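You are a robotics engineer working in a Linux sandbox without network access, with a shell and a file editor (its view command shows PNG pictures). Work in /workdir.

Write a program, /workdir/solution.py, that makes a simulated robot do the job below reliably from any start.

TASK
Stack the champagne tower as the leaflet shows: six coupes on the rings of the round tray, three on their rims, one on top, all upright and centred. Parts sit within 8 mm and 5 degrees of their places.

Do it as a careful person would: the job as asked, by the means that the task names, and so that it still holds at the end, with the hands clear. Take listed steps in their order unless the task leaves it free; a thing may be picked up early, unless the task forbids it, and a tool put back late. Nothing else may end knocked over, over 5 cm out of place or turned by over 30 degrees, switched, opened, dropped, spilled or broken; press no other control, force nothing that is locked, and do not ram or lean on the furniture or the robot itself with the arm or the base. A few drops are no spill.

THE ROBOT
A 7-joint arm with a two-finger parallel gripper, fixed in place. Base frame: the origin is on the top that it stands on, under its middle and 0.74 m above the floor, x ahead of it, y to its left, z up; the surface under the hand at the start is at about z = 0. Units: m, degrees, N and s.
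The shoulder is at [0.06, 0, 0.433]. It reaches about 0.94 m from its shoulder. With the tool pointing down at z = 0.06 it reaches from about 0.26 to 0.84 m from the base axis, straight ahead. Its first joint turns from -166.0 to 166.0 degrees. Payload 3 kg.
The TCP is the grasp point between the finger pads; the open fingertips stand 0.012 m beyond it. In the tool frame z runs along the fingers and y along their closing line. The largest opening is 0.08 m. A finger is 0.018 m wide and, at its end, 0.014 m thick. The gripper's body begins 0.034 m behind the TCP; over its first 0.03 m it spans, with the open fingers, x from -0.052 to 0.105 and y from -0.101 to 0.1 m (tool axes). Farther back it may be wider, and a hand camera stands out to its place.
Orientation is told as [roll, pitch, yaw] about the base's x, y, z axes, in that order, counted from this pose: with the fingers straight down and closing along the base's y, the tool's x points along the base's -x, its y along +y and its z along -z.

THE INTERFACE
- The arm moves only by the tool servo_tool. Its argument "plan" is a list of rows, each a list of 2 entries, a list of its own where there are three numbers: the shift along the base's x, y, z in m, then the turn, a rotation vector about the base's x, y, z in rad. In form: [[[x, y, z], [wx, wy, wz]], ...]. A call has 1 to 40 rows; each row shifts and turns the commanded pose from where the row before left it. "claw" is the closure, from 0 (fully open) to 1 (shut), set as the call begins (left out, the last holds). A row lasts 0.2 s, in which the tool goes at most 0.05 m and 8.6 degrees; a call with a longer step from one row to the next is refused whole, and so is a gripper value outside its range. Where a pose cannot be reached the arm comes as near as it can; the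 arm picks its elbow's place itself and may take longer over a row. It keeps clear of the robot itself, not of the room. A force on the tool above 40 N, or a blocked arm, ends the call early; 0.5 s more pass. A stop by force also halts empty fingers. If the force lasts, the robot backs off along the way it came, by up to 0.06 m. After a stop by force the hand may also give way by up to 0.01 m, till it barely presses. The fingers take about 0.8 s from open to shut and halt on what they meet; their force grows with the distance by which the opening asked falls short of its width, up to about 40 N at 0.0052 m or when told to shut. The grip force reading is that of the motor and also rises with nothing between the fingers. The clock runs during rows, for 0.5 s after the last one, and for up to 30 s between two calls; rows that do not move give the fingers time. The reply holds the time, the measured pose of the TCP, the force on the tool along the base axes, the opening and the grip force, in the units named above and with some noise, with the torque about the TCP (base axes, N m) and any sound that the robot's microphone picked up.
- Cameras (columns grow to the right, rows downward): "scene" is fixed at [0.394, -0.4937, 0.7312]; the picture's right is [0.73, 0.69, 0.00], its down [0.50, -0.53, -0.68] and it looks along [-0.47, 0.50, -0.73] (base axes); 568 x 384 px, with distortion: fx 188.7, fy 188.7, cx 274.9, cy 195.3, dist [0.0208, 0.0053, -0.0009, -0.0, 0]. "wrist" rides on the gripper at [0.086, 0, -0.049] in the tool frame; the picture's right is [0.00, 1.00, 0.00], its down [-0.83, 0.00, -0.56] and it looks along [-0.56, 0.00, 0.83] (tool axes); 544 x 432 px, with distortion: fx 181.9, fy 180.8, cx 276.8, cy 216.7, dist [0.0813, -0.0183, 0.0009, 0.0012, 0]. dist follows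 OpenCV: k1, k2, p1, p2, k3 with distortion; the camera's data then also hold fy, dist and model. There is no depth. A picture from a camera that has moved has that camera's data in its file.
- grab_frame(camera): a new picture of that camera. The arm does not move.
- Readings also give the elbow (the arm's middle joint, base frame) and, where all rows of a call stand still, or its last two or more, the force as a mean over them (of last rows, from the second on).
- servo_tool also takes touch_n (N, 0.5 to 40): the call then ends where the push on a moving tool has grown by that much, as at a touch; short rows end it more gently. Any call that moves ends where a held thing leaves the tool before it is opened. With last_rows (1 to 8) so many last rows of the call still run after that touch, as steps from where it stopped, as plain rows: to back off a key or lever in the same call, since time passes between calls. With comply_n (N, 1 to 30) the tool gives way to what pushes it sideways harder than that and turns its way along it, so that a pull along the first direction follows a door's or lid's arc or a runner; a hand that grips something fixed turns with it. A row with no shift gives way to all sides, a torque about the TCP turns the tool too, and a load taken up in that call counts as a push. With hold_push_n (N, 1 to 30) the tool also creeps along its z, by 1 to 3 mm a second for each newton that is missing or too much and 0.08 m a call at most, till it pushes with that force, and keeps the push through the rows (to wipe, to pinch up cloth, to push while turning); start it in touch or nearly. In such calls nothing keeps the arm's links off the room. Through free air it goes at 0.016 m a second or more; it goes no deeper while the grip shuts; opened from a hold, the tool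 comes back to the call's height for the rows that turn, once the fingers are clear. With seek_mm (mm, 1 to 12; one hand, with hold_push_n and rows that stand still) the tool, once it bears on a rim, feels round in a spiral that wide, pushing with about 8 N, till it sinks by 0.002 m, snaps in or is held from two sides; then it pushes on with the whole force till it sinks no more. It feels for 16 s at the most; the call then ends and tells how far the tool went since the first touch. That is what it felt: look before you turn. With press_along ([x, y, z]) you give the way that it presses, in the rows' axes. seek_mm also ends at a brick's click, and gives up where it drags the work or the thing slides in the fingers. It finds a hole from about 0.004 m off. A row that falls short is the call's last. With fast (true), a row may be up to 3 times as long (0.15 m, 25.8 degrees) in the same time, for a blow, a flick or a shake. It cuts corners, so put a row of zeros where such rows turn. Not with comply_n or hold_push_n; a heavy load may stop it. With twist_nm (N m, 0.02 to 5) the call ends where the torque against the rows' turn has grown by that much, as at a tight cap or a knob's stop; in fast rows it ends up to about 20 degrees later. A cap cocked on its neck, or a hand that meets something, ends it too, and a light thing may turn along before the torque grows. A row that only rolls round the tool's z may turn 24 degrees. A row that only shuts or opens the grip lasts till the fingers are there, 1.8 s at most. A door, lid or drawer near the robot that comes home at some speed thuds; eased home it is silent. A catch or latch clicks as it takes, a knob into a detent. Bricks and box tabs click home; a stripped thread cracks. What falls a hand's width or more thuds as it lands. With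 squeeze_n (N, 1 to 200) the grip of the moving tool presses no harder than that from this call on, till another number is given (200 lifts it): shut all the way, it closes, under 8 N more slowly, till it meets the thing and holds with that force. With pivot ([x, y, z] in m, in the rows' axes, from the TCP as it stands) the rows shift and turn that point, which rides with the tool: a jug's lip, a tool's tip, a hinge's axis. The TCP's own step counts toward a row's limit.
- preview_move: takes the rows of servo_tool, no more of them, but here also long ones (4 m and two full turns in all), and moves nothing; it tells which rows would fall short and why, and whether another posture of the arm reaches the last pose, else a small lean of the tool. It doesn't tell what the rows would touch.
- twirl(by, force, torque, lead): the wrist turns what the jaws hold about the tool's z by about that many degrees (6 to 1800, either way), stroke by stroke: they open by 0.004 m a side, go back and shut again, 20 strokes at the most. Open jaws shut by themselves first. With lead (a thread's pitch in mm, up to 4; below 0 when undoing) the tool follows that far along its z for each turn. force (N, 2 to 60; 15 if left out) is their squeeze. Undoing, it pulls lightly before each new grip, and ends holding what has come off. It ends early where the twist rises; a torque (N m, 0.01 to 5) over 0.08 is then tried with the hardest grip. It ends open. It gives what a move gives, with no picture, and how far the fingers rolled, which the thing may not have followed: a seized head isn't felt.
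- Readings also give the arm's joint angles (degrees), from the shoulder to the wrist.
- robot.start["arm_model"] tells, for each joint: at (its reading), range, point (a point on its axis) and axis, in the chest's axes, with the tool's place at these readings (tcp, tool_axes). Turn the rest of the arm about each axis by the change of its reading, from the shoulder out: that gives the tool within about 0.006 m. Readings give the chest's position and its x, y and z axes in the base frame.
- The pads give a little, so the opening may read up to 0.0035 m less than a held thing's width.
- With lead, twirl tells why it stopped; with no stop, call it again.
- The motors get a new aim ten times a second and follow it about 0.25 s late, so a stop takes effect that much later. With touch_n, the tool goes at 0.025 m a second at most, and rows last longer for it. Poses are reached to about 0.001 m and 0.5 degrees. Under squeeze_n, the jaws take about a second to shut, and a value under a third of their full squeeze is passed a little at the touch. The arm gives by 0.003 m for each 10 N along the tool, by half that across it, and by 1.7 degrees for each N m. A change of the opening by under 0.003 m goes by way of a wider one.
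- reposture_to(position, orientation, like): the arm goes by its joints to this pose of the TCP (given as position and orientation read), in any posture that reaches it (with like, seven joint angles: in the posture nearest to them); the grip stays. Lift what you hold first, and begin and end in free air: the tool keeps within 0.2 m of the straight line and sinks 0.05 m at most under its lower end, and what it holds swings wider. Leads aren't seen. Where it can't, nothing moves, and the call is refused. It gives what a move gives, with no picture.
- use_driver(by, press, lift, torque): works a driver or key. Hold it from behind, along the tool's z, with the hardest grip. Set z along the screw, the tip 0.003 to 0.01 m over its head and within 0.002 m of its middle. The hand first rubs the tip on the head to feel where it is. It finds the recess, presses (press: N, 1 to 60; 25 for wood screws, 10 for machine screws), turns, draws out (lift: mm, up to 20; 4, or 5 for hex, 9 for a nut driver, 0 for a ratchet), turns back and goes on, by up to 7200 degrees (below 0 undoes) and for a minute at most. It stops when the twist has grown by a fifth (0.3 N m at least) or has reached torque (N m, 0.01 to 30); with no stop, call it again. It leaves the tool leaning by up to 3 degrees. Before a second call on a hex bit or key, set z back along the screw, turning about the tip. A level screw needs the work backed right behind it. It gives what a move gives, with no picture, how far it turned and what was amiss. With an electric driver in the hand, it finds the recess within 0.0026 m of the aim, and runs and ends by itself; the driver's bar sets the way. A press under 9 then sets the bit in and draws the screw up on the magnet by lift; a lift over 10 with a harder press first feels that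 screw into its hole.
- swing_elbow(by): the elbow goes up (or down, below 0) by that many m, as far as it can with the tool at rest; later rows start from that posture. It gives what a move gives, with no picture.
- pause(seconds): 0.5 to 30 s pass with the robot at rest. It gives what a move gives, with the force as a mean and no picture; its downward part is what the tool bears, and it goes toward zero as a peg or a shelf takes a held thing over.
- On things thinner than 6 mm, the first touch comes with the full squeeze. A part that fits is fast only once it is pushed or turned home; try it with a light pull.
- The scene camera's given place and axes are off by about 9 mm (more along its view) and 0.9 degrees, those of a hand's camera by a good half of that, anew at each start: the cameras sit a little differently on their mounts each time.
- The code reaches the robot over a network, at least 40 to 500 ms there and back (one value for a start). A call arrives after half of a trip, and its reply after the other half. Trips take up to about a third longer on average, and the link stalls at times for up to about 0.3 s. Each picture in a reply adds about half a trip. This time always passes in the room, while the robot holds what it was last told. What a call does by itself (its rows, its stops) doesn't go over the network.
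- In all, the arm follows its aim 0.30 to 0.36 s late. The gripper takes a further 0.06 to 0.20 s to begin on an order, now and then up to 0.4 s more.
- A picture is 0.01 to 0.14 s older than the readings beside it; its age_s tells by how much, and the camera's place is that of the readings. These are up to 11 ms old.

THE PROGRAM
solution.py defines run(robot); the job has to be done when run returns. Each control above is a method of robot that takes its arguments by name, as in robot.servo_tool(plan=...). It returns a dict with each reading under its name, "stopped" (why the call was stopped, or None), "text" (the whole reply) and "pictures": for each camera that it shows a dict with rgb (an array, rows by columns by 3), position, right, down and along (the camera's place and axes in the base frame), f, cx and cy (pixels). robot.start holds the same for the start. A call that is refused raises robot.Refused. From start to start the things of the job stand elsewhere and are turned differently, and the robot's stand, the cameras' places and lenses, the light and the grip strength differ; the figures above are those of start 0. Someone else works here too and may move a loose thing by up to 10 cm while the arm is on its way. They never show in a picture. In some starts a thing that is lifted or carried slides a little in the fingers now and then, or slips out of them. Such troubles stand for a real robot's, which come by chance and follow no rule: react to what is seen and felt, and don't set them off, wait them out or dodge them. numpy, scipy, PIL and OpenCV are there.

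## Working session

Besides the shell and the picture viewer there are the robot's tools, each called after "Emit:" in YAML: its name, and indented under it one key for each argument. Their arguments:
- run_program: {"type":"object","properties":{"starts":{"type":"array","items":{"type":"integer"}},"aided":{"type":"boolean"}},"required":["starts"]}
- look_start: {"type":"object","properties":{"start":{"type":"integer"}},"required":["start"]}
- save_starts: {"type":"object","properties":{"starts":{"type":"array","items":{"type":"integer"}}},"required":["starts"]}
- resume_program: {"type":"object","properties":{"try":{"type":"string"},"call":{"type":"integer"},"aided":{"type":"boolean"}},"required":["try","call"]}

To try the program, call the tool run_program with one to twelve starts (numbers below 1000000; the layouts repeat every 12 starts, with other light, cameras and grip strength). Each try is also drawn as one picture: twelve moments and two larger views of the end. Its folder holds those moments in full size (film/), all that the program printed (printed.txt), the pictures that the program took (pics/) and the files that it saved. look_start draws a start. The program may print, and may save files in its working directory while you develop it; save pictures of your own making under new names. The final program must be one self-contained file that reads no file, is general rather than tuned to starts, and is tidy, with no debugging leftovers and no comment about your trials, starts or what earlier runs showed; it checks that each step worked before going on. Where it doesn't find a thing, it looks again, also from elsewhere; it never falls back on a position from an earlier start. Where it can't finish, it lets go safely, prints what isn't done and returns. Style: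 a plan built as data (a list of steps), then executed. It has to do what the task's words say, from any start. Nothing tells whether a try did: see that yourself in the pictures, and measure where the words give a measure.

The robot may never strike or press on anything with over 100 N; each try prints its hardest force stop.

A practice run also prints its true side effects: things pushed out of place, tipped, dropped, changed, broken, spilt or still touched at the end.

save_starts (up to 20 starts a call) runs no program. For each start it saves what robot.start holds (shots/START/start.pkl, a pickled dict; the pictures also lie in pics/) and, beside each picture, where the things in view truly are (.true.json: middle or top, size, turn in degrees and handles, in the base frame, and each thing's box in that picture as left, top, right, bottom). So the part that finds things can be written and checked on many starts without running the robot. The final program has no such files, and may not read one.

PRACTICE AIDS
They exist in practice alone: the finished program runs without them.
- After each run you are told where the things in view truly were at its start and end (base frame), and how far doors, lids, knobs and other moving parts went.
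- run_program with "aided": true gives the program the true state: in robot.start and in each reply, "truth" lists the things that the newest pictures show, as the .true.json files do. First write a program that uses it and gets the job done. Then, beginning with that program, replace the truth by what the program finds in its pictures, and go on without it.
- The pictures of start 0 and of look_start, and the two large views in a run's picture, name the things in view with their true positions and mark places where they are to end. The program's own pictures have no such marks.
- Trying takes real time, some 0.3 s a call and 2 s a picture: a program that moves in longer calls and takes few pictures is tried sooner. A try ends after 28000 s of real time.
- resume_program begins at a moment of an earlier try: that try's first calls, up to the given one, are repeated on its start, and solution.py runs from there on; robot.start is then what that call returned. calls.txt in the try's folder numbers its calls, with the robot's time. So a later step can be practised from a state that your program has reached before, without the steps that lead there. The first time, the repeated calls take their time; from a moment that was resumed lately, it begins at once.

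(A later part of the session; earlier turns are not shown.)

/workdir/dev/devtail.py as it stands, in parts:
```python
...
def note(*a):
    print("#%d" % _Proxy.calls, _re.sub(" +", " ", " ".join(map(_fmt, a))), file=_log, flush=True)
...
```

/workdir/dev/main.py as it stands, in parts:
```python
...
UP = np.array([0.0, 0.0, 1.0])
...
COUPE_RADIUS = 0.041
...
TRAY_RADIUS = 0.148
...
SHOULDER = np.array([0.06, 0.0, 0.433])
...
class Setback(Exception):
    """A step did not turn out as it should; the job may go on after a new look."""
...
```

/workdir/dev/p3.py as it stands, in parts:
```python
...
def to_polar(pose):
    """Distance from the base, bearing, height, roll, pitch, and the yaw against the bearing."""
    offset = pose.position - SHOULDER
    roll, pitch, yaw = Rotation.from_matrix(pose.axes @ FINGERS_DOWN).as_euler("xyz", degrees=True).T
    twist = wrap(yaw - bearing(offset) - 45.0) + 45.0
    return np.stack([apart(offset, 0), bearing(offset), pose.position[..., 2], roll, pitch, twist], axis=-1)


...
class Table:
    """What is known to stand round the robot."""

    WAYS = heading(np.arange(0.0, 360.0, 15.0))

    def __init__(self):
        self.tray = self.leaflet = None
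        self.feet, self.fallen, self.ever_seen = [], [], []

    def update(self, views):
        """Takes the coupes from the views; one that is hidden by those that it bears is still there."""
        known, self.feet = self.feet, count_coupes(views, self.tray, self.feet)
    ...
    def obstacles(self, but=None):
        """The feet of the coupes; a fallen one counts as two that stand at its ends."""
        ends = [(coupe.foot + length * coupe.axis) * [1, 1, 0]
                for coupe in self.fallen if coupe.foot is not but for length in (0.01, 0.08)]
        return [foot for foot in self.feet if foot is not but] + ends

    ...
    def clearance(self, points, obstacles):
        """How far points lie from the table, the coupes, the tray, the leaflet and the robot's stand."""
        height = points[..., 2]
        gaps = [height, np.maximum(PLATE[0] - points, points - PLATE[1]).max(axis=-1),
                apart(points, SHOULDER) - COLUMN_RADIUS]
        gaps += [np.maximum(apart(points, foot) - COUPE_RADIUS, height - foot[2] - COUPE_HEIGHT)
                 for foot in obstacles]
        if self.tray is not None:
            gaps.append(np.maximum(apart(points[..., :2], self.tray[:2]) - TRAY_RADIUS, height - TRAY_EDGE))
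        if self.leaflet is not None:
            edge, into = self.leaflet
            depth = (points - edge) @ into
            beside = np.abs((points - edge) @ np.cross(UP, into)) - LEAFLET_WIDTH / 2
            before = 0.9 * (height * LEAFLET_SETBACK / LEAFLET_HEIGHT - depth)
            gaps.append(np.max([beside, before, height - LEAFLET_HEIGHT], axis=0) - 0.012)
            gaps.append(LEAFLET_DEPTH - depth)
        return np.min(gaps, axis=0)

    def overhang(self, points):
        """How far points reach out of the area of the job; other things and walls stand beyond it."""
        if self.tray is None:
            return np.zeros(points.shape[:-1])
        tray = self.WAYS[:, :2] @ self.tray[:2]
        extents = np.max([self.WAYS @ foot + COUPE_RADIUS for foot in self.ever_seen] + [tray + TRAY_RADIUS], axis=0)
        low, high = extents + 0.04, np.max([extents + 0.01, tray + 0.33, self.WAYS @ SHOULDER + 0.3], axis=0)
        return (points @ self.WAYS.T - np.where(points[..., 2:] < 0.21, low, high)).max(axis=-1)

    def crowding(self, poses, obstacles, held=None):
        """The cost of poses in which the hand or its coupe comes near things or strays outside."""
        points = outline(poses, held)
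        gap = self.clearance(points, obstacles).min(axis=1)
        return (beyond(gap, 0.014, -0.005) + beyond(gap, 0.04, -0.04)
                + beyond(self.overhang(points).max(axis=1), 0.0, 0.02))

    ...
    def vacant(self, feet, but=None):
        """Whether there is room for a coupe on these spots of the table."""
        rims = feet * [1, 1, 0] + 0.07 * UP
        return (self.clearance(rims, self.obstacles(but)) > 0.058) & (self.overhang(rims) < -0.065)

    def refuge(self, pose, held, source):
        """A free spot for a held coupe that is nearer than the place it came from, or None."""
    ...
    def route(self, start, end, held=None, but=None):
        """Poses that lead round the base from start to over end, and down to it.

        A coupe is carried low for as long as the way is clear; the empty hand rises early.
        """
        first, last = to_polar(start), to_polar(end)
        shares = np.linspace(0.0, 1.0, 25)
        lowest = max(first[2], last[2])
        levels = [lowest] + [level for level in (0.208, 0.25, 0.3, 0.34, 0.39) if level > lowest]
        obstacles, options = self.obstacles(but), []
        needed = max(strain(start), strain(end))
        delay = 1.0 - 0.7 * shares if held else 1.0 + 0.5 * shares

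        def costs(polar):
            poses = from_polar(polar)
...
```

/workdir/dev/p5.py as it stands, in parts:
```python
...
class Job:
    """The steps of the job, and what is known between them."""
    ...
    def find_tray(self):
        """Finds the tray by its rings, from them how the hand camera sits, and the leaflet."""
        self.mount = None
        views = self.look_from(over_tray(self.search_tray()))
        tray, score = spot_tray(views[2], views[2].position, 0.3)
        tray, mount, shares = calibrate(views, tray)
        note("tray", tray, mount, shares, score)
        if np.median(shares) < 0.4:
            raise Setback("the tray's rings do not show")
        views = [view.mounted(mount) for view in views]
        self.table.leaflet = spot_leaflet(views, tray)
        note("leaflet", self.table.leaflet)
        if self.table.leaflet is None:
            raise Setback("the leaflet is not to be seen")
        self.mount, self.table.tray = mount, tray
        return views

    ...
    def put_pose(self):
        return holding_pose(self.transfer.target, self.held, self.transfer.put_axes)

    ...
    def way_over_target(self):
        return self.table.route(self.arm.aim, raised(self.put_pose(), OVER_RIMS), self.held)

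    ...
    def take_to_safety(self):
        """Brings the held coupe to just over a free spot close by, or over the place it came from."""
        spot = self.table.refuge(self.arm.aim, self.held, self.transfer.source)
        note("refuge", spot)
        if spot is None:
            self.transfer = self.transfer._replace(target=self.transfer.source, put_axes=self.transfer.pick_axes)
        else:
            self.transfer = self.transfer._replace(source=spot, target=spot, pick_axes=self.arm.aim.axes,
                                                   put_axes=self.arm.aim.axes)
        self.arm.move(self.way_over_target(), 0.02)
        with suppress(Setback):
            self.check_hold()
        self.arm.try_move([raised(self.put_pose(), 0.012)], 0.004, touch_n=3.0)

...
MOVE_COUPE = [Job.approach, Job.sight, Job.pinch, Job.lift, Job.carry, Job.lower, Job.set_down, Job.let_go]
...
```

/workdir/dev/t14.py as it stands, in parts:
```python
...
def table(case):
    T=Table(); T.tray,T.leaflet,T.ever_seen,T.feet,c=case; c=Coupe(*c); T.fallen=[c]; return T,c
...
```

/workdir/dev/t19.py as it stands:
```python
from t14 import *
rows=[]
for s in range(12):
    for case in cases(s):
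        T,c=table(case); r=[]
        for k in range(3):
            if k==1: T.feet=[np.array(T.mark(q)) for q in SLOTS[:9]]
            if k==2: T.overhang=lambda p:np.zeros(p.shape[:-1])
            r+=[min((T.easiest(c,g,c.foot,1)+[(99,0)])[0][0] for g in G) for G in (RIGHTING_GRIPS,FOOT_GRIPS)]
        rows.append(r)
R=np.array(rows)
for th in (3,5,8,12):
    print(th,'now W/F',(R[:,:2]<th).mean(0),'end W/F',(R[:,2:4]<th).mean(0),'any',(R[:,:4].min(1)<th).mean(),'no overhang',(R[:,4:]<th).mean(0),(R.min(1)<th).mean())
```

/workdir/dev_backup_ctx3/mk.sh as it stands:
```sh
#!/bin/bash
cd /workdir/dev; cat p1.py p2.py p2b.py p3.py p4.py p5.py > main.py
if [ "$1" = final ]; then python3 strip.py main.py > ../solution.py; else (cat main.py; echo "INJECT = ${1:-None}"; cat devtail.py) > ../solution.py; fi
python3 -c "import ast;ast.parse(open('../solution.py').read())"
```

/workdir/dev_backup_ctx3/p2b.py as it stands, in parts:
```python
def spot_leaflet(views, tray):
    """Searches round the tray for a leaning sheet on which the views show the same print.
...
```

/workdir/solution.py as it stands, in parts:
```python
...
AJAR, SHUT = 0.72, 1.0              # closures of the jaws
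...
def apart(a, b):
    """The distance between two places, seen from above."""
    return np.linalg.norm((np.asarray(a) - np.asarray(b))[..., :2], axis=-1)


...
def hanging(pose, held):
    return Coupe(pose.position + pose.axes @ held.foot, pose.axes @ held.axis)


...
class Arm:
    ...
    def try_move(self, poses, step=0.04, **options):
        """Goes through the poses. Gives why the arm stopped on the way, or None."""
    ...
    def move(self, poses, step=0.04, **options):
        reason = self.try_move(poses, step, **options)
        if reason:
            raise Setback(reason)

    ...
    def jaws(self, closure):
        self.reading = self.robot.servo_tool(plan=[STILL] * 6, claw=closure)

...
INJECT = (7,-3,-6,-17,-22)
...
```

```bash
cd /workdir/dev && cp -r ../dev ../dev_backup_ctx5 2>/dev/null; python3 - <<'E'
t=open('p3.py').read()
old=t[t.index("    WAYS = heading"):t.index("    def __init__(self):\n        self.tray = self.leaflet")]
t=t.replace(old,"")
old=t[t.index("    def overhang(self, points):"):t.index("    def crowding(")]
new='''    def bounds(self):
        """The ways to the two sides and to the front, and how far the job's things reach along each."""
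        into = self.leaflet[1]
        ways = np.array([np.cross(UP, into), np.cross(into, UP), -into])
        reaches = [ways @ foot + COUPE_RADIUS for foot in self.ever_seen] + [ways[:, :2] @ self.tray[:2] + TRAY_RADIUS]
        return ways, np.max(reaches, axis=0)

    def overhang(self, points):
        """How far points reach out sideways past the job's things; other things and walls stand there."""
        if self.tray is None:
            return np.zeros(points.shape[:-1])
        ways, reaches = (part[:2] for part in self.bounds())
        low = reaches + 0.04
        high = np.max([reaches + 0.01, ways[:, :2] @ self.tray[:2] + 0.33, ways @ SHOULDER + 0.3], axis=0)
        return (points @ ways.T - np.where(points[..., 2:] < 0.21, low, high)).max(axis=-1)

'''
t=t.replace(old,new)
t=t.replace('''        rims = feet * [1, 1, 0] + 0.07 * UP
        return (self.clearance(rims, self.obstacles(but)) > 0.058) & (self.overhang(rims) < -0.065)
''','''        rims = feet * [1, 1, 0] + 0.07 * UP
        ways, reaches = self.bounds()
        return (self.clearance(rims, self.obstacles(but)) > 0.058) & (rims @ ways.T < reaches - 0.025).all(axis=-1)
''')
t=t.replace('''        if self.leaflet is not None:
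            edge, into = self.leaflet
''','''            edge, into = self.leaflet
''')
t=t.replace('''        first, last = to_polar(start), to_polar(end)
        shares''','''        first, last = to_polar(start), to_polar(end)
        shares''')
open('p3.py','w').write(t)
t=open('p5.py').read()
t=t.replace('''        self.table.leaflet = spot_leaflet(views, tray)
        note("leaflet", self.table.leaflet)
        if self.table.leaflet is None:
            raise Setback("the leaflet is not to be seen")
        self.mount, self.table.tray = mount, tray
''','''        leaflet = spot_leaflet(views, tray)
        note("leaflet", leaflet)
        if leaflet is None:
            raise Setback("the leaflet is not to be seen")
        self.mount, self.table.tray, self.table.leaflet = mount, tray, leaflet
''')
open('p5.py','w').write(t)
E
./mk.sh; cat t4.py t21.py; cat p2b.py; time python3 t19.py
```

```text
import main,time,sys
from main import *
from lay import layout
main.note=lambda *a:0
np.set_printoptions(precision=2,suppress=True,linewidth=170)
for s in map(int,sys.argv[1:]):
    tray,feet,leaf,oth,st=layout(s)
    if leaf is None: leaf=layout(2)[2]
    T=Table(); T.tray,T.leaflet=tray,leaf; T.feet=feet; T.ever_seen=list(feet); out=[]; t0=time.time(); cur=over_tray(tray)[-1]; win=np.cross(UP,leaf[1]); mx=-9
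    for slot in T.open_slots():
        c,t=min(T.transfers(slot),key=lambda o:o[0])
        a=holding_pose(t.source,t.grip.held,t.pick_axes);b=holding_pose(t.target,t.grip.held,t.put_axes)
        w=T.route(cur,drawn_out(a,t.grip,HOVER))
        r=T.route(raised(a,.03),raised(b,OVER_RIMS),t.grip.held,t.source.foot)
        P=Pose(np.array([p.position for p in w+r]),np.array([p.axes for p in w+r])); mx=max(mx,((outline(P)-np.append(tray[:2],0))@win).max())
        out.append('%.1f/%d/%.2f/%d%%'%(c,round(25*t.grip.cost**.5),r[-2].position[2],100*np.mean([p.position[2]<0.13 for p in r])))
        T.remove(t.source); T.add(t.target); cur=raised(b,HOVER)
    print(s,' '.join(out),'win %.2f'%mx,round(time.time()-t0,1))
from fk import *
from lay import layout
import re,glob,sys
np.set_printoptions(precision=2,suppress=True,linewidth=170)
LAY={s:layout(s) for s in range(12)}
rows=[]
for f in sorted(sum((glob.glob(f'../runs/{a}_*/log.txt') for a in sys.argv[1:]),[])):
    s=int(re.search(r'start(\d+)',f).group(1)); tray,feet,leaf,_,_=LAY[s%12]
    if leaf is None: leaf=LAY[2][2]
    win=np.cross(UP,leaf[1]); mid=leaf[0]
    for l in open(f):
        m=re.search(r'^#(\d+)  PIC wrist t \S+ \((.*?)\) \((.*?)\) \S+ q \((.*?)\)',l)
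        if m:
            q=np.array(m.group(4).split(),float); P,pts=fk(q); w=pts[4]; e=pts[3]
            wr,off=wrist_of(P); f_=P.axes[:,2]; span=np.linalg.norm(wr)
            bend=np.degrees(np.arctan2(wr@off,wr@f_)-np.arccos(np.clip((span**2+FOREARM**2-UPPER_ARM**2)/(2*span*FOREARM),-1,1)))-12
            rows.append((s,int(m.group(1)),(w-mid)@win,(w-mid)@leaf[1],(e-mid)@win,P.position[2],bend,*q))
R=np.array(rows)
for name,k in (('wrist->window',2),('wrist->back',3),('elbow->window',4)):
    print(name); print(R[np.argsort(-R[:,k])[:6]])
low=R[R[:,5]<.33]
for lo in range(-20,40,5):
    m=(low[:,6]>=lo)&(low[:,6]<lo+5)
    if m.any(): print(lo,m.sum(),np.percentile(np.abs(low[m,11]),[50,90,100]))

def spot_leaflet(views, tray):
    """Searches round the tray for a leaning sheet on which the views show the same print.

    Gives the middle of its lower edge and the level direction into it, or None.
    """
    step = 0.012
    gaps = np.arange(0.15, 0.36, 0.008)
    sides = np.arange(-0.36, 0.36, step)
    rises = np.arange(0.05, 1.0, 0.045)
    soft = [view.filtered(lambda level: cv2.GaussianBlur(level, (0, 0), 2.0)) for view in views]

    def best_at(angle):
        into, along = heading(angle), heading(angle + 90.0)
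        edges = np.append(tray[:2], 0.0) + gaps[:, None, None] * into + sides[:, None] * along
        face = edges[:, :, None] + rises[:, None] * (LEAFLET_SETBACK * into + LEAFLET_HEIGHT * UP)
        prints = []
        for view in soft:
            level = view.sample("light", view.project(face.reshape(-1, len(rises), 3)))
            level = np.nan_to_num(level - cv2.blur(np.nan_to_num(level), (5, 5)))
            prints.append(np.tanh(level / 0.1).reshape(face.shape[:3]))
        alike = (np.sum(prints, axis=0) ** 2 - np.sum(np.square(prints), axis=0)).mean(axis=2)
        alike = ndimage.uniform_filter1d(alike, int(LEAFLET_WIDTH / step), mode="constant")
        index = np.unravel_index(alike.argmax(), alike.shape)
        return alike[index], angle, edges[index]

    coarse = sorted((best_at(angle) for angle in np.arange(0.0, 360.0, 5.0)), key=lambda b: b[0])
    score, angle, edge = max((best_at(coarse[-1][1] + change) for change in np.arange(-4.0, 5.0)),
                             key=lambda b: b[0])
    return (edge, heading(angle)) if score > 2 * coarse[len(coarse) // 2][0] else None

3 now W/F [0.18 0.67] end W/F [0.22 0.72] any 0.875 no overhang [0.41 0.76] 0.9305555555555556
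5 now W/F [0.25 0.75] end W/F [0.31 0.78] any 0.9416666666666667 no overhang [0.47 0.8 ] 0.9583333333333334
8 now W/F [0.29 0.82] end W/F [0.36 0.85] any 0.9694444444444444 no overhang [0.52 0.86] 0.9777777777777777
12 now W/F [0.34 0.88] end W/F [0.39 0.91] any 0.9861111111111112 no overhang [0.55 0.91] 0.9861111111111112
real	0m22.966s
user	0m22.714s
sys	0m0.128s
```

```bash
cd /workdir/dev && python3 - <<'E'
t=open('p5.py').read()
t=t.replace('''        self.arm.move(self.way_over_target(), 0.02)
        with suppress''','''        if apart(self.arm.aim.position, self.put_pose().position) > 0.02:
            self.arm.move(self.way_over_target(), 0.02)
        with suppress''')
open('p5.py','w').write(t)
t=open('devtail.py').read()
t+='''
if INJECT and 100 in INJECT:
    _carry = Job.carry
    def _carry2(self, slot):
        rng = np.random.default_rng(int(abs(self.table.tray[0]) * 1e6))
        self.drop_at = getattr(self, "drop_at", None) or rng.integers(3, 11)
        self.carries = getattr(self, "carries", 0) + 1
        if slot is not None and self.carries == self.drop_at:
            way = self.way_over_target()[:-1]
            k = rng.choice([i for i, p in enumerate(way) if p.position[2] > way[-1].position[2] - 0.001])
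            self.arm.move(way[:k + 1], 0.03)
            note("INJECT fall", self.carries, hanging(self.arm.aim, self.held).foot)
            self.arm.try_move(way[k:k + 4], 0.01, claw=0.8)
            self.arm.reading = self.arm.robot.pause(seconds=2)
            self.arm.jaws(SHUT)
            raise Setback("injected fall")
        _carry(self, slot)
    MOVE_COUPE[MOVE_COUPE.index(_carry)] = _carry2
'''
open('devtail.py','w').write(t)
E
./mk.sh "(100,)" && python3 -c "
import importlib.util
s=importlib.util.spec_from_file_location('s','/workdir/solution.py');m=importlib.util.module_from_spec(s);s.loader.exec_module(m);print('import ok')"; python3 t4.py 0 1 2 3 4 5 6 7 8 9 10 11
```

```text
import ok
0 5.0/40/0.12/100% 2.7/22/0.25/92% 1.6/22/0.21/88% 0.7/12/0.21/88% 1.2/0/0.21/84% 1.1/0/0.21/92% 2.6/32/0.21/0% 1.3/12/0.25/42% 1.2/0/0.25/50% 1.5/12/0.30/30% win 0.42 5.8
1 0.4/0/0.12/100% 0.9/0/0.21/92% 0.8/0/0.21/88% 0.8/0/0.21/92% 1.0/0/0.21/76% 0.8/0/0.21/80% 1.3/0/0.21/42% 1.6/0/0.25/57% 1.9/22/0.30/53% 5.0/22/0.30/50% win 0.40 5.5
2 0.7/0/0.12/100% 0.9/0/0.21/80% 0.8/0/0.21/92% 0.9/0/0.21/92% 1.2/0/0.21/15% 1.1/0/0.21/73% 1.0/12/0.21/46% 1.3/0/0.25/50% 1.4/0/0.25/50% 1.3/0/0.30/30% win 0.43 4.9
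3 0.7/0/0.12/100% 0.6/0/0.21/88% 0.8/0/0.21/92% 0.7/0/0.21/88% 1.1/0/0.21/73% 1.1/0/0.21/88% 1.2/0/0.21/34% 2.1/22/0.25/50% 2.7/12/0.25/53% 2.5/32/0.30/57% win 0.41 5.3
4 0.7/0/0.12/100% 0.7/0/0.21/88% 0.8/0/0.21/92% 0.8/0/0.21/88% 1.1/0/0.21/76% 1.2/0/0.21/88% 1.2/0/0.21/34% 1.9/12/0.25/46% 2.7/22/0.30/53% 3.2/22/0.30/42% win 0.43 5.1
5 0.6/0/0.12/100% 0.9/0/0.21/92% 0.7/0/0.21/88% 0.7/0/0.21/92% 1.0/0/0.21/76% 1.0/0/0.21/88% 1.3/0/0.21/38% 1.4/0/0.25/53% 2.4/12/0.25/50% 2.5/22/0.30/57% win 0.40 5.3
6 0.7/0/0.12/100% 0.9/0/0.12/100% 0.7/0/0.21/88% 0.7/0/0.21/92% 1.0/0/0.21/80% 1.2/0/0.21/88% 1.0/12/0.21/61% 1.3/0/0.25/46% 1.6/12/0.30/50% 3.3/22/0.30/42% win 0.44 4.9
7 8.8/40/0.12/100% 2.6/32/0.21/92% 1.9/22/0.21/92% 1.0/0/0.21/65% 1.3/12/0.21/50% 0.9/0/0.21/92% 2.9/32/0.21/11% 1.3/12/0.25/50% 1.4/0/0.25/50% 2.0/22/0.30/42% win 0.44 5.2
8 0.7/0/0.12/100% 0.9/0/0.21/92% 0.9/12/0.21/80% 0.8/0/0.21/92% 1.0/0/0.21/80% 1.1/0/0.21/88% 1.2/0/0.21/34% 1.5/22/0.25/42% 2.4/22/0.30/34% 3.4/22/0.30/53% win 0.43 5.0
9 0.6/0/0.12/100% 0.9/0/0.21/92% 0.8/0/0.21/88% 0.7/0/0.21/88% 1.1/0/0.21/76% 1.1/0/0.21/88% 1.0/12/0.21/57% 1.2/0/0.21/50% 1.6/12/0.30/26% 4.3/22/0.30/42% win 0.43 5.2
10 0.7/0/0.12/100% 1.0/0/0.21/92% 0.8/0/0.21/92% 0.8/0/0.21/88% 1.1/0/0.21/73% 1.3/0/0.21/76% 1.3/0/0.21/34% 1.5/12/0.21/57% 1.6/0/0.25/61% 2.1/22/0.30/57% win 0.45 5.2
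11 4.5/40/0.12/100% 1.6/22/0.21/92% 1.3/12/0.21/88% 0.7/12/0.21/84% 1.3/12/0.21/88% 1.0/0/0.21/84% 2.6/32/0.21/30% 1.3/0/0.25/34% 1.4/0/0.30/30% 1.6/12/0.30/11% win 0.42 4.9
```

Emit:
run_program:
  starts: [48,49,50,51,52,53,54,55,56,57,58,59]
  aided: true

```text
start 48: the program ran to its end; ended at 448 s after 279 calls; force stops 0; side effects: none; picture: runs/022_start48/film.png
truly, at the start (base frame, m): tower tray middle [0.299, -0.039, 0.008], turned -84.0 degrees; champagne coupe middle [0.226, 0.185, 0.045], turned -90.0 degrees; champagne coupe middle [0.326, 0.196, 0.045], turned -96.0 degrees; champagne coupe middle [0.43, 0.185, 0.045], turned -90.0 degrees; champagne coupe middle [0.25, 0.311, 0.045], turned -105.0 degrees; champagne coupe middle [0.406, 0.309, 0.045], turned -96.0 degrees; champagne coupe middle [0.155, -0.277, 0.045], turned -89.0 degrees; champagne coupe middle [0.279, -0.27, 0.045], turned -80.0 degrees; champagne coupe middle [0.43, -0.265, 0.045], turned -90.0 degrees; champagne coupe middle [0.226, -0.374, 0.045], turned -90.0 degrees; champagne coupe middle [0.43, -0.372, 0.045], turned -86.0 degrees; leaflet middle [0.582, -0.04, 0.133], turned -90.0 degrees
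truly, at the end (base frame, m): tower tray middle [0.299, -0.039, 0.008], turned -84.0 degrees; champagne coupe middle [0.248, -0.046, 0.14], turned -126.0 degrees; champagne coupe middle [0.34, 0.052, 0.05], turned -89.0 degrees; champagne coupe middle [0.27, -0.002, 0.05], turned -35.0 degrees; champagne coupe middle [0.319, 0.004, 0.14], turned -98.0 degrees; champagne coupe middle [0.298, -0.04, 0.23], turned -67.0 degrees; champagne coupe middle [0.277, -0.085, 0.05], turned 7.0 degrees; champagne coupe middle [0.2, -0.049, 0.05], turned -111.0 degrees; champagne coupe middle [0.348, -0.037, 0.05], turned 4.0 degrees; champagne coupe middle [0.327, -0.08, 0.14], turned -82.0 degrees; champagne coupe middle [0.356, -0.12, 0.05], turned 1.0 degrees; leaflet middle [0.582, -0.04, 0.133], turned -90.0 degrees
Setback: injected fall
The tower stands.

start 49: the program ran to its end; ended at 500 s after 286 calls; force stops 0; side effects: none; picture: runs/022_start49/film.png
truly, at the start (base frame, m): tower tray middle [0.476, -0.311, 0.008], turned -180.0 degrees; champagne coupe middle [0.555, -0.096, 0.045], turned -157.0 degrees; champagne coupe middle [0.686, -0.31, 0.045], turned -174.0 degrees; champagne coupe middle [0.686, -0.416, 0.045], turned -178.0 degrees; champagne coupe middle [0.749, -0.207, 0.045], turned 173.0 degrees; champagne coupe middle [0.819, -0.422, 0.045], turned -167.0 degrees; champagne coupe middle [0.233, -0.161, 0.045], turned 162.0 degrees; champagne coupe middle [0.229, -0.305, 0.045], turned -170.0 degrees; champagne coupe middle [0.234, -0.426, 0.045], turned -177.0 degrees; champagne coupe middle [0.092, -0.261, 0.045], turned 148.0 degrees; champagne coupe middle [0.082, -0.391, 0.045], turned -169.0 degrees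; leaflet middle [0.46, -0.582, 0.133], turned 180.0 degrees
truly, at the end (base frame, m): tower tray middle [0.476, -0.311, 0.008], turned -180.0 degrees; champagne coupe middle [0.475, -0.213, 0.05], turned -171.0 degrees; champagne coupe middle [0.432, -0.287, 0.05], turned -143.0 degrees; champagne coupe middle [0.518, -0.287, 0.05], turned 128.0 degrees; champagne coupe middle [0.475, -0.36, 0.05], turned 90.0 degrees; champagne coupe middle [0.475, -0.311, 0.23], turned 81.0 degrees; champagne coupe middle [0.517, -0.337, 0.14], turned 159.0 degrees; champagne coupe middle [0.56, -0.36, 0.05], turned 180.0 degrees; champagne coupe middle [0.39, -0.361, 0.05], turned -178.0 degrees; champagne coupe middle [0.431, -0.336, 0.14], turned 81.0 degrees; champagne coupe middle [0.476, -0.262, 0.14], turned -95.0 degrees; leaflet middle [0.46, -0.582, 0.133], turned 180.0 degrees
Setback: injected fall
The tower stands.

start 50: the program ran to its end; ended at 791 s after 416 calls; force stops 0; side effects: none; picture: runs/022_start50/film.png
truly, at the start (base frame, m): tower tray middle [0.463, -0.306, 0.008], turned -175.0 degrees; champagne coupe middle [0.698, -0.154, 0.045], turned 170.0 degrees; champagne coupe middle [0.683, -0.315, 0.045], turned 174.0 degrees; champagne coupe middle [0.691, -0.42, 0.045], turned 177.0 degrees; champagne coupe middle [0.828, -0.201, 0.045], turned 161.0 degrees; champagne coupe middle [0.81, -0.325, 0.045], turned -159.0 degrees; champagne coupe middle [0.231, -0.194, 0.045], turned 178.0 degrees; champagne coupe middle [0.229, -0.304, 0.045], turned -169.0 degrees; champagne coupe middle [0.235, -0.43, 0.045], turned 180.0 degrees; champagne coupe middle [0.109, -0.273, 0.045], turned 177.0 degrees; champagne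 coupe middle [0.107, -0.446, 0.045], turned 157.0 degrees
truly, at the end (base frame, m): tower tray middle [0.463, -0.306, 0.008], turned -175.0 degrees; champagne coupe middle [0.456, -0.208, 0.05], turned 153.0 degrees; champagne coupe middle [0.417, -0.286, 0.05], turned -165.0 degrees; champagne coupe middle [0.553, -0.349, 0.05], turned 49.0 degrees; champagne coupe middle [0.506, -0.328, 0.14], turned 86.0 degrees; champagne coupe middle [0.457, -0.256, 0.14], turned 149.0 degrees; champagne coupe middle [0.466, -0.357, 0.05], turned -131.0 degrees; champagne coupe middle [0.383, -0.363, 0.05], turned 173.0 degrees; champagne coupe middle [0.462, -0.306, 0.23], turned -82.0 degrees; champagne coupe middle [0.422, -0.334, 0.14], turned 136.0 degrees; leaflet middle [0.46, -0.582, 0.133], turned 180.0 degrees
Setback: the coupe is no longer where it was
Setback: injected fall
Setback: a coupe still lies on its side
The tower stands.

start 51: the program ran to its end; ended at 476 s after 277 calls; force stops 0; side effects: none; picture: runs/022_start51/film.png
truly, at the start (base frame, m): tower tray middle [0.547, 0.103, 0.008], turned -137.0 degrees; champagne coupe middle [0.627, 0.324, 0.045], turned -125.0 degrees; champagne coupe middle [0.711, 0.258, 0.045], turned -135.0 degrees; champagne coupe middle [0.78, 0.193, 0.045], turned -137.0 degrees; champagne coupe middle [0.709, 0.426, 0.045], turned -102.0 degrees; champagne coupe middle [0.835, 0.33, 0.045], turned -113.0 degrees; champagne coupe middle [0.257, 0.048, 0.045], turned -106.0 degrees; champagne coupe middle [0.387, -0.049, 0.045], turned -145.0 degrees; champagne coupe middle [0.461, -0.117, 0.045], turned -135.0 degrees; champagne coupe middle [0.255, -0.116, 0.045], turned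 -127.0 degrees; champagne coupe middle [0.379, -0.234, 0.045], turned -123.0 degrees; gin miniature middle [0.247, -0.339, 0.051], turned -135.0 degrees; gold-rimmed flute middle [0.184, -0.262, 0.072], turned -135.0 degrees; leaflet middle [0.737, -0.086, 0.133], turned -135.0 degrees; champagne piccolo middle [0.184, -0.403, 0.095], turned -135.0 degrees; gold-rimmed flute middle [0.113, -0.332, 0.072], turned -135.0 degrees
truly, at the end (base frame, m): tower tray middle [0.547, 0.103, 0.008], turned -137.0 degrees; champagne coupe middle [0.479, 0.174, 0.05], turned -133.0 degrees; champagne coupe middle [0.562, 0.149, 0.05], turned 180.0 degrees; champagne coupe middle [0.58, 0.066, 0.05], turned 160.0 degrees; champagne coupe middle [0.643, 0.125, 0.05], turned 169.0 degrees; champagne coupe middle [0.596, 0.114, 0.14], turned 103.0 degrees; champagne coupe middle [0.547, 0.102, 0.23], turned -117.0 degrees; champagne coupe middle [0.499, 0.091, 0.05], turned -84.0 degrees; champagne coupe middle [0.519, 0.008, 0.05], turned -149.0 degrees; champagne coupe middle [0.532, 0.054, 0.14], turned -126.0 degrees; champagne coupe middle [0.512, 0.139, 0.14], turned -61.0 degrees; leaflet middle [0.737, -0.086, 0.133], turned -135.0 degrees
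Setback: injected fall
The tower stands.

start 52: the program ran to its end; ended at 557 s after 295 calls; force stops 0; side effects: none; picture: runs/022_start52/film.png
truly, at the start (base frame, m): tower tray middle [0.552, 0.108, 0.008], turned -137.0 degrees; champagne coupe middle [0.637, 0.337, 0.045], turned -138.0 degrees; champagne coupe middle [0.723, 0.26, 0.045], turned -131.0 degrees; champagne coupe middle [0.787, 0.185, 0.045], turned -134.0 degrees; champagne coupe middle [0.71, 0.447, 0.045], turned -145.0 degrees; champagne coupe middle [0.823, 0.376, 0.045], turned -132.0 degrees; champagne coupe middle [0.27, 0.031, 0.045], turned -134.0 degrees; champagne coupe middle [0.364, -0.036, 0.045], turned -132.0 degrees; champagne coupe middle [0.453, -0.116, 0.045], turned -152.0 degrees; champagne coupe middle [0.275, -0.112, 0.045], turned -123.0 degrees; champagne coupe middle [0.383, -0.228, 0.045], turned -114.0 degrees; leaflet middle [0.737, -0.086, 0.133], turned -135.0 degrees; gin miniature middle [0.247, -0.339, 0.051], turned -135.0 degrees; gold-rimmed flute middle [0.184, -0.262, 0.072], turned -135.0 degrees; champagne piccolo middle [0.184, -0.403, 0.095], turned -135.0 degrees
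truly, at the end (base frame, m): tower tray middle [0.552, 0.108, 0.008], turned -137.0 degrees; champagne coupe middle [0.486, 0.18, 0.05], turned -145.0 degrees; champagne coupe middle [0.585, 0.071, 0.05], turned 179.0 degrees; champagne coupe middle [0.566, 0.155, 0.05], turned 166.0 degrees; champagne coupe middle [0.648, 0.129, 0.05], turned 118.0 degrees; champagne coupe middle [0.552, 0.107, 0.23], turned 90.0 degrees; champagne coupe middle [0.601, 0.118, 0.14], turned -148.0 degrees; champagne coupe middle [0.505, 0.097, 0.05], turned -64.0 degrees; champagne coupe middle [0.522, 0.013, 0.05], turned -179.0 degrees; champagne coupe middle [0.537, 0.06, 0.14], turned -101.0 degrees; champagne coupe middle [0.519, 0.144, 0.14], turned -45.0 degrees; leaflet middle [0.737, -0.086, 0.133], turned -135.0 degrees
Setback: injected fall
The tower stands.

start 53: the program ran to its end; ended at 630 s after 390 calls; force stops 0; side effects: none; picture: runs/022_start53/film.png
truly, at the start (base frame, m): tower tray middle [0.467, -0.295, 0.008], turned -179.0 degrees; champagne coupe middle [0.679, -0.188, 0.045], turned -175.0 degrees; champagne coupe middle [0.687, -0.332, 0.045], turned 177.0 degrees; champagne coupe middle [0.685, -0.43, 0.045], turned 180.0 degrees; champagne coupe middle [0.806, -0.218, 0.045], turned -146.0 degrees; champagne coupe middle [0.803, -0.389, 0.045], turned -175.0 degrees; champagne coupe middle [0.215, -0.145, 0.045], turned 164.0 degrees; champagne coupe middle [0.245, -0.326, 0.045], turned 161.0 degrees; champagne coupe middle [0.235, -0.43, 0.045], turned 180.0 degrees; champagne coupe middle [0.112, -0.263, 0.045], turned -175.0 degrees; champagne coupe middle [0.096, -0.371, 0.045], turned 174.0 degrees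; leaflet middle [0.46, -0.582, 0.133], turned 180.0 degrees
truly, at the end (base frame, m): tower tray middle [0.467, -0.295, 0.008], turned -179.0 degrees; champagne coupe middle [0.465, -0.197, 0.05], turned 178.0 degrees; champagne coupe middle [0.508, -0.271, 0.05], turned 99.0 degrees; champagne coupe middle [0.467, -0.347, 0.05], turned -82.0 degrees; champagne coupe middle [0.552, -0.344, 0.05], turned 131.0 degrees; champagne coupe middle [0.51, -0.322, 0.14], turned 47.0 degrees; champagne coupe middle [0.466, -0.293, 0.23], turned 174.0 degrees; champagne coupe middle [0.382, -0.347, 0.05], turned 138.0 degrees; champagne coupe middle [0.423, -0.273, 0.05], turned -150.0 degrees; champagne coupe middle [0.423, -0.322, 0.14], turned 27.0 degrees; champagne coupe middle [0.465, -0.246, 0.14], turned -105.0 degrees; leaflet middle [0.46, -0.582, 0.133], turned -180.0 degrees
Setback: injected fall
Setback: a coupe still lies on its side
The tower stands.

start 54: the program ran to its end; ended at 854 s after 454 calls; force stops 0; side effects: none; picture: runs/022_start54/film.png
truly, at the start (base frame, m): tower tray middle [0.458, -0.308, 0.008], turned -178.0 degrees; champagne coupe middle [0.686, -0.183, 0.045], turned -171.0 degrees; champagne coupe middle [0.681, -0.324, 0.045], turned -166.0 degrees; champagne coupe middle [0.677, -0.428, 0.045], turned -177.0 degrees; champagne coupe middle [0.829, -0.2, 0.045], turned 162.0 degrees; champagne coupe middle [0.846, -0.326, 0.045], turned 171.0 degrees; champagne coupe middle [0.227, -0.221, 0.045], turned 177.0 degrees; champagne coupe middle [0.246, -0.329, 0.045], turned 179.0 degrees; champagne coupe middle [0.245, -0.429, 0.045], turned -179.0 degrees; champagne coupe middle [0.1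, -0.261, 0.045], turned -168.0 degrees; champagne coupe middle [0.094, -0.384, 0.045], turned -164.0 degrees; leaflet middle [0.46, -0.582, 0.133], turned 180.0 degrees
truly, at the end (base frame, m): tower tray middle [0.458, -0.308, 0.008], turned -178.0 degrees; champagne coupe middle [0.414, -0.285, 0.05], turned 168.0 degrees; champagne coupe middle [0.456, -0.21, 0.05], turned -174.0 degrees; champagne coupe middle [0.5, -0.283, 0.05], turned 130.0 degrees; champagne coupe middle [0.544, -0.356, 0.05], turned 47.0 degrees; champagne coupe middle [0.502, -0.332, 0.14], turned 16.0 degrees; champagne coupe middle [0.46, -0.359, 0.05], turned 131.0 degrees; champagne coupe middle [0.288, -0.418, 0.036], turned 150.0 degrees; champagne coupe middle [0.373, -0.362, 0.05], turned 150.0 degrees; champagne coupe middle [0.415, -0.335, 0.14], turned 120.0 degrees; champagne coupe middle [0.455, -0.258, 0.14], turned -48.0 degrees; leaflet middle [0.46, -0.582, 0.133], turned 180.0 degrees
Setback: the coupe is no longer where it was
Setback: the coupe slid in the fingers
Setback: injected fall
Setback: a coupe of the tower is off its mark
Setback: no coupe for the next place is in reach
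Setback: no coupe for the next place is in reach
Setback: no coupe for the next place is in reach
Setback: no coupe for the next place is in reach
Setback: no coupe for the next place is in reach
Setback: no coupe for the next place is in reach
Setback: no coupe for the next place is in reach
Setback: no coupe for the next place is in reach
Setback: no coupe for the next place is in reach
Setback: no coupe for the next place is in reach
Not done: no coupe stands well at these places (tier, number): [(2, 0)]

start 55: the program ran to its end; ended at 523 s after 286 calls; force stops 0; side effects: none; picture: runs/022_start55/film.png
truly, at the start (base frame, m): tower tray middle [0.288, -0.043, 0.008], turned -94.0 degrees; champagne coupe middle [0.223, 0.185, 0.045], turned -86.0 degrees; champagne coupe middle [0.324, 0.192, 0.045], turned -86.0 degrees; champagne coupe middle [0.421, 0.189, 0.045], turned -92.0 degrees; champagne coupe middle [0.252, 0.334, 0.045], turned -93.0 degrees; champagne coupe middle [0.423, 0.302, 0.045], turned -110.0 degrees; champagne coupe middle [0.185, -0.269, 0.045], turned -85.0 degrees; champagne coupe middle [0.316, -0.272, 0.045], turned -98.0 degrees; champagne coupe middle [0.423, -0.274, 0.045], turned -87.0 degrees; champagne coupe middle [0.208, -0.411, 0.045], turned -92.0 degrees; champagne coupe middle [0.429, -0.382, 0.045], turned -105.0 degrees; leaflet middle [0.582, -0.04, 0.133], turned -90.0 degrees; gold-rimmed flute middle [0.315, -0.555, 0.072], turned -90.0 degrees
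truly, at the end (base frame, m): tower tray middle [0.288, -0.043, 0.008], turned -94.0 degrees; champagne coupe middle [0.238, -0.041, 0.14], turned -127.0 degrees; champagne coupe middle [0.337, -0.047, 0.05], turned -109.0 degrees; champagne coupe middle [0.266, 0.002, 0.05], turned -36.0 degrees; champagne coupe middle [0.317, -0.002, 0.14], turned -85.0 degrees; champagne coupe middle [0.341, 0.039, 0.05], turned 164.0 degrees; champagne coupe middle [0.189, -0.037, 0.05], turned -116.0 degrees; champagne coupe middle [0.261, -0.084, 0.05], turned 15.0 degrees; champagne coupe middle [0.331, -0.132, 0.05], turned -25.0 degrees; champagne coupe middle [0.287, -0.044, 0.23], turned -102.0 degrees; champagne coupe middle [0.311, -0.089, 0.14], turned 15.0 degrees; leaflet middle [0.582, -0.04, 0.133], turned -90.0 degrees
Setback: injected fall
The tower stands.

start 56: the program ran to its end; ended at 747 s after 367 calls; force stops 0; side effects: none; picture: runs/022_start56/film.png
truly, at the start (base frame, m): tower tray middle [0.534, 0.117, 0.008], turned -129.0 degrees; champagne coupe middle [0.584, 0.393, 0.045], turned -131.0 degrees; champagne coupe middle [0.725, 0.257, 0.045], turned -128.0 degrees; champagne coupe middle [0.788, 0.18, 0.045], turned -135.0 degrees; champagne coupe middle [0.705, 0.454, 0.045], turned -137.0 degrees; champagne coupe middle [0.877, 0.244, 0.045], turned -148.0 degrees; champagne coupe middle [0.288, 0.036, 0.045], turned -139.0 degrees; champagne coupe middle [0.366, -0.048, 0.045], turned -134.0 degrees; champagne coupe middle [0.456, -0.119, 0.045], turned -137.0 degrees; champagne coupe middle [0.254, -0.098, 0.045], turned -144.0 degrees; champagne coupe middle [0.362, -0.197, 0.045], turned -158.0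 degrees
truly, at the end (base frame, m): tower tray middle [0.534, 0.117, 0.008], turned -129.0 degrees; champagne coupe middle [0.459, 0.179, 0.05], turned -145.0 degrees; champagne coupe middle [0.541, 0.164, 0.05], turned 163.0 degrees; champagne coupe middle [0.569, 0.081, 0.05], turned -69.0 degrees; champagne coupe middle [0.618, 0.143, 0.05], turned 132.0 degrees; champagne coupe middle [0.795, 0.377, 0.045], turned 10.0 degrees; champagne coupe middle [0.525, 0.066, 0.14], turned -175.0 degrees; champagne coupe middle [0.518, 0.019, 0.05], turned 176.0 degrees; champagne coupe middle [0.489, 0.099, 0.05], turned -137.0 degrees; champagne coupe middle [0.58, 0.131, 0.14], turned -89.0 degrees; champagne coupe middle [0.497, 0.148, 0.14], turned -83.0 degrees
Setback: injected fall
Setback: a coupe still lies on its side
Setback: no coupe for the next place is in reach
Setback: no coupe for the next place is in reach
Setback: no coupe for the next place is in reach
Setback: no coupe for the next place is in reach
Setback: no coupe for the next place is in reach
Setback: no coupe for the next place is in reach
Setback: no coupe for the next place is in reach
Setback: no coupe for the next place is in reach
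Not done: no coupe stands well at these places (tier, number): [(0, 0), (2, 0)]

start 57: the program ran to its end; ended at 832 s after 384 calls; force stops 1, the hardest at 41 N; side effects: none; picture: runs/022_start57/film.png
truly, at the start (base frame, m): tower tray middle [0.457, -0.305, 0.008], turned 179.0 degrees; champagne coupe middle [0.667, -0.207, 0.045], turned -175.0 degrees; champagne coupe middle [0.68, -0.32, 0.045], turned 170.0 degrees; champagne coupe middle [0.692, -0.426, 0.045], turned 179.0 degrees; champagne coupe middle [0.819, -0.203, 0.045], turned -172.0 degrees; champagne coupe middle [0.824, -0.403, 0.045], turned -169.0 degrees; champagne coupe middle [0.236, -0.217, 0.045], turned 175.0 degrees; champagne coupe middle [0.233, -0.329, 0.045], turned 180.0 degrees; champagne coupe middle [0.239, -0.429, 0.045], turned -180.0 degrees; champagne coupe middle [0.09, -0.253, 0.045], turned 155.0 degrees; champagne coupe middle [0.12, -0.381, 0.045], turned -148.0 degrees
truly, at the end (base frame, m): tower tray middle [0.457, -0.305, 0.008], turned 179.0 degrees; champagne coupe middle [0.457, -0.206, 0.05], turned 177.0 degrees; champagne coupe middle [0.499, -0.281, 0.05], turned 132.0 degrees; champagne coupe middle [0.448, -0.379, 0.05], turned -132.0 degrees; champagne coupe middle [0.545, -0.355, 0.05], turned 100.0 degrees; champagne coupe middle [0.456, -0.255, 0.14], turned 138.0 degrees; champagne coupe middle [0.343, -0.385, 0.038], turned 156.0 degrees; champagne coupe middle [0.413, -0.28, 0.05], turned -160.0 degrees; champagne coupe middle [0.209, -0.439, 0.036], turned 126.0 degrees; champagne coupe middle [0.356, -0.462, 0.039], turned -91.0 degrees; leaflet middle [0.46, -0.582, 0.133], turned -180.0 degrees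; gold-rimmed flute middle [-0.055, -0.315, 0.072], turned -180.0 degrees; gin miniature middle [-0.065, -0.415, 0.051], turned 180.0 degrees
Setback: injected fall
Setback: the coupe is no longer where it was
Setback: the coupe is no longer where it was
Setback: the arm fell short
Setback: the arm fell short
Setback: the coupe is no longer where it was
Setback: the arm fell short
Setback: the arm fell short
Setback: the coupe is no longer where it was
Setback: stopped in row 5: the force on the tool changed by as much as was asked; the com
Setback: stopped in row 15: the force on the tool passed its limit at 41 N (the readings 
Not done: no coupe stands well at these places (tier, number): [(1, 1), (1, 2), (2, 0)]

start 58: the program ran to its end; ended at 479 s after 277 calls; force stops 0; side effects: none; picture: runs/022_start58/film.png
truly, at the start (base frame, m): tower tray middle [0.454, -0.308, 0.008], turned 177.0 degrees; champagne coupe middle [0.68, -0.153, 0.045], turned 162.0 degrees; champagne coupe middle [0.691, -0.318, 0.045], turned -173.0 degrees; champagne coupe middle [0.679, -0.426, 0.045], turned 177.0 degrees; champagne coupe middle [0.831, -0.244, 0.045], turned 169.0 degrees; champagne coupe middle [0.801, -0.361, 0.045], turned 172.0 degrees; champagne coupe middle [0.209, -0.157, 0.045], turned 177.0 degrees; champagne coupe middle [0.236, -0.329, 0.045], turned -171.0 degrees; champagne coupe middle [0.235, -0.43, 0.045], turned 180.0 degrees; champagne coupe middle [0.102, -0.254, 0.045], turned 167.0 degrees; champagne coupe middle [0.091, -0.427, 0.045], turned 165.0 degrees; leaflet middle [0.46, -0.582, 0.133], turned 180.0 degrees; gin miniature middle [-0.065, -0.415, 0.051], turned 180.0 degrees
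truly, at the end (base frame, m): tower tray middle [0.454, -0.308, 0.008], turned 177.0 degrees; champagne coupe middle [0.46, -0.21, 0.05], turned 156.0 degrees; champagne coupe middle [0.498, -0.285, 0.05], turned 158.0 degrees; champagne coupe middle [0.45, -0.357, 0.05], turned -122.0 degrees; champagne coupe middle [0.536, -0.362, 0.05], turned 57.0 degrees; champagne coupe middle [0.495, -0.334, 0.14], turned 52.0 degrees; champagne coupe middle [0.452, -0.309, 0.23], turned 142.0 degrees; champagne coupe middle [0.414, -0.28, 0.05], turned -125.0 degrees; champagne coupe middle [0.366, -0.353, 0.05], turned 144.0 degrees; champagne coupe middle [0.409, -0.33, 0.14], turned 115.0 degrees; champagne coupe middle [0.456, -0.259, 0.14], turned -133.0 degrees
Setback: injected fall
The tower stands.

start 59: the program ran to its end; ended at 528 s after 301 calls; force stops 0; side effects: none; picture: runs/022_start59/film.png
truly, at the start (base frame, m): tower tray middle [0.307, -0.057, 0.008], turned -91.0 degrees; champagne coupe middle [0.21, 0.18, 0.045], turned -90.0 degrees; champagne coupe middle [0.312, 0.159, 0.045], turned -100.0 degrees; champagne coupe middle [0.423, 0.157, 0.045], turned -81.0 degrees; champagne coupe middle [0.248, 0.3, 0.045], turned -71.0 degrees; champagne coupe middle [0.466, 0.309, 0.045], turned -100.0 degrees; champagne coupe middle [0.201, -0.27, 0.045], turned -99.0 degrees; champagne coupe middle [0.32, -0.265, 0.045], turned -90.0 degrees; champagne coupe middle [0.426, -0.271, 0.045], turned -85.0 degrees; champagne coupe middle [0.266, -0.375, 0.045], turned -90.0 degrees; champagne coupe middle [0.404, -0.385, 0.045], turned -96.0 degrees; leaflet middle [0.582, -0.04, 0.133], turned -90.0 degrees
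truly, at the end (base frame, m): tower tray middle [0.307, -0.057, 0.008], turned -91.0 degrees; champagne coupe middle [0.256, -0.056, 0.14], turned -127.0 degrees; champagne coupe middle [0.358, 0.027, 0.05], turned -112.0 degrees; champagne coupe middle [0.283, -0.014, 0.05], turned -34.0 degrees; champagne coupe middle [0.331, -0.099, 0.14], turned -148.0 degrees; champagne coupe middle [0.306, -0.057, 0.23], turned -62.0 degrees; champagne coupe middle [0.207, -0.055, 0.05], turned 39.0 degrees; champagne coupe middle [0.28, -0.098, 0.05], turned -157.0 degrees; champagne coupe middle [0.357, -0.057, 0.05], turned -107.0 degrees; champagne coupe middle [0.332, -0.012, 0.14], turned -92.0 degrees; champagne coupe middle [0.354, -0.142, 0.05], turned -115.0 degrees; leaflet middle [0.582, -0.04, 0.133], turned -90.0 degrees
Setback: injected fall
The tower stands.
```

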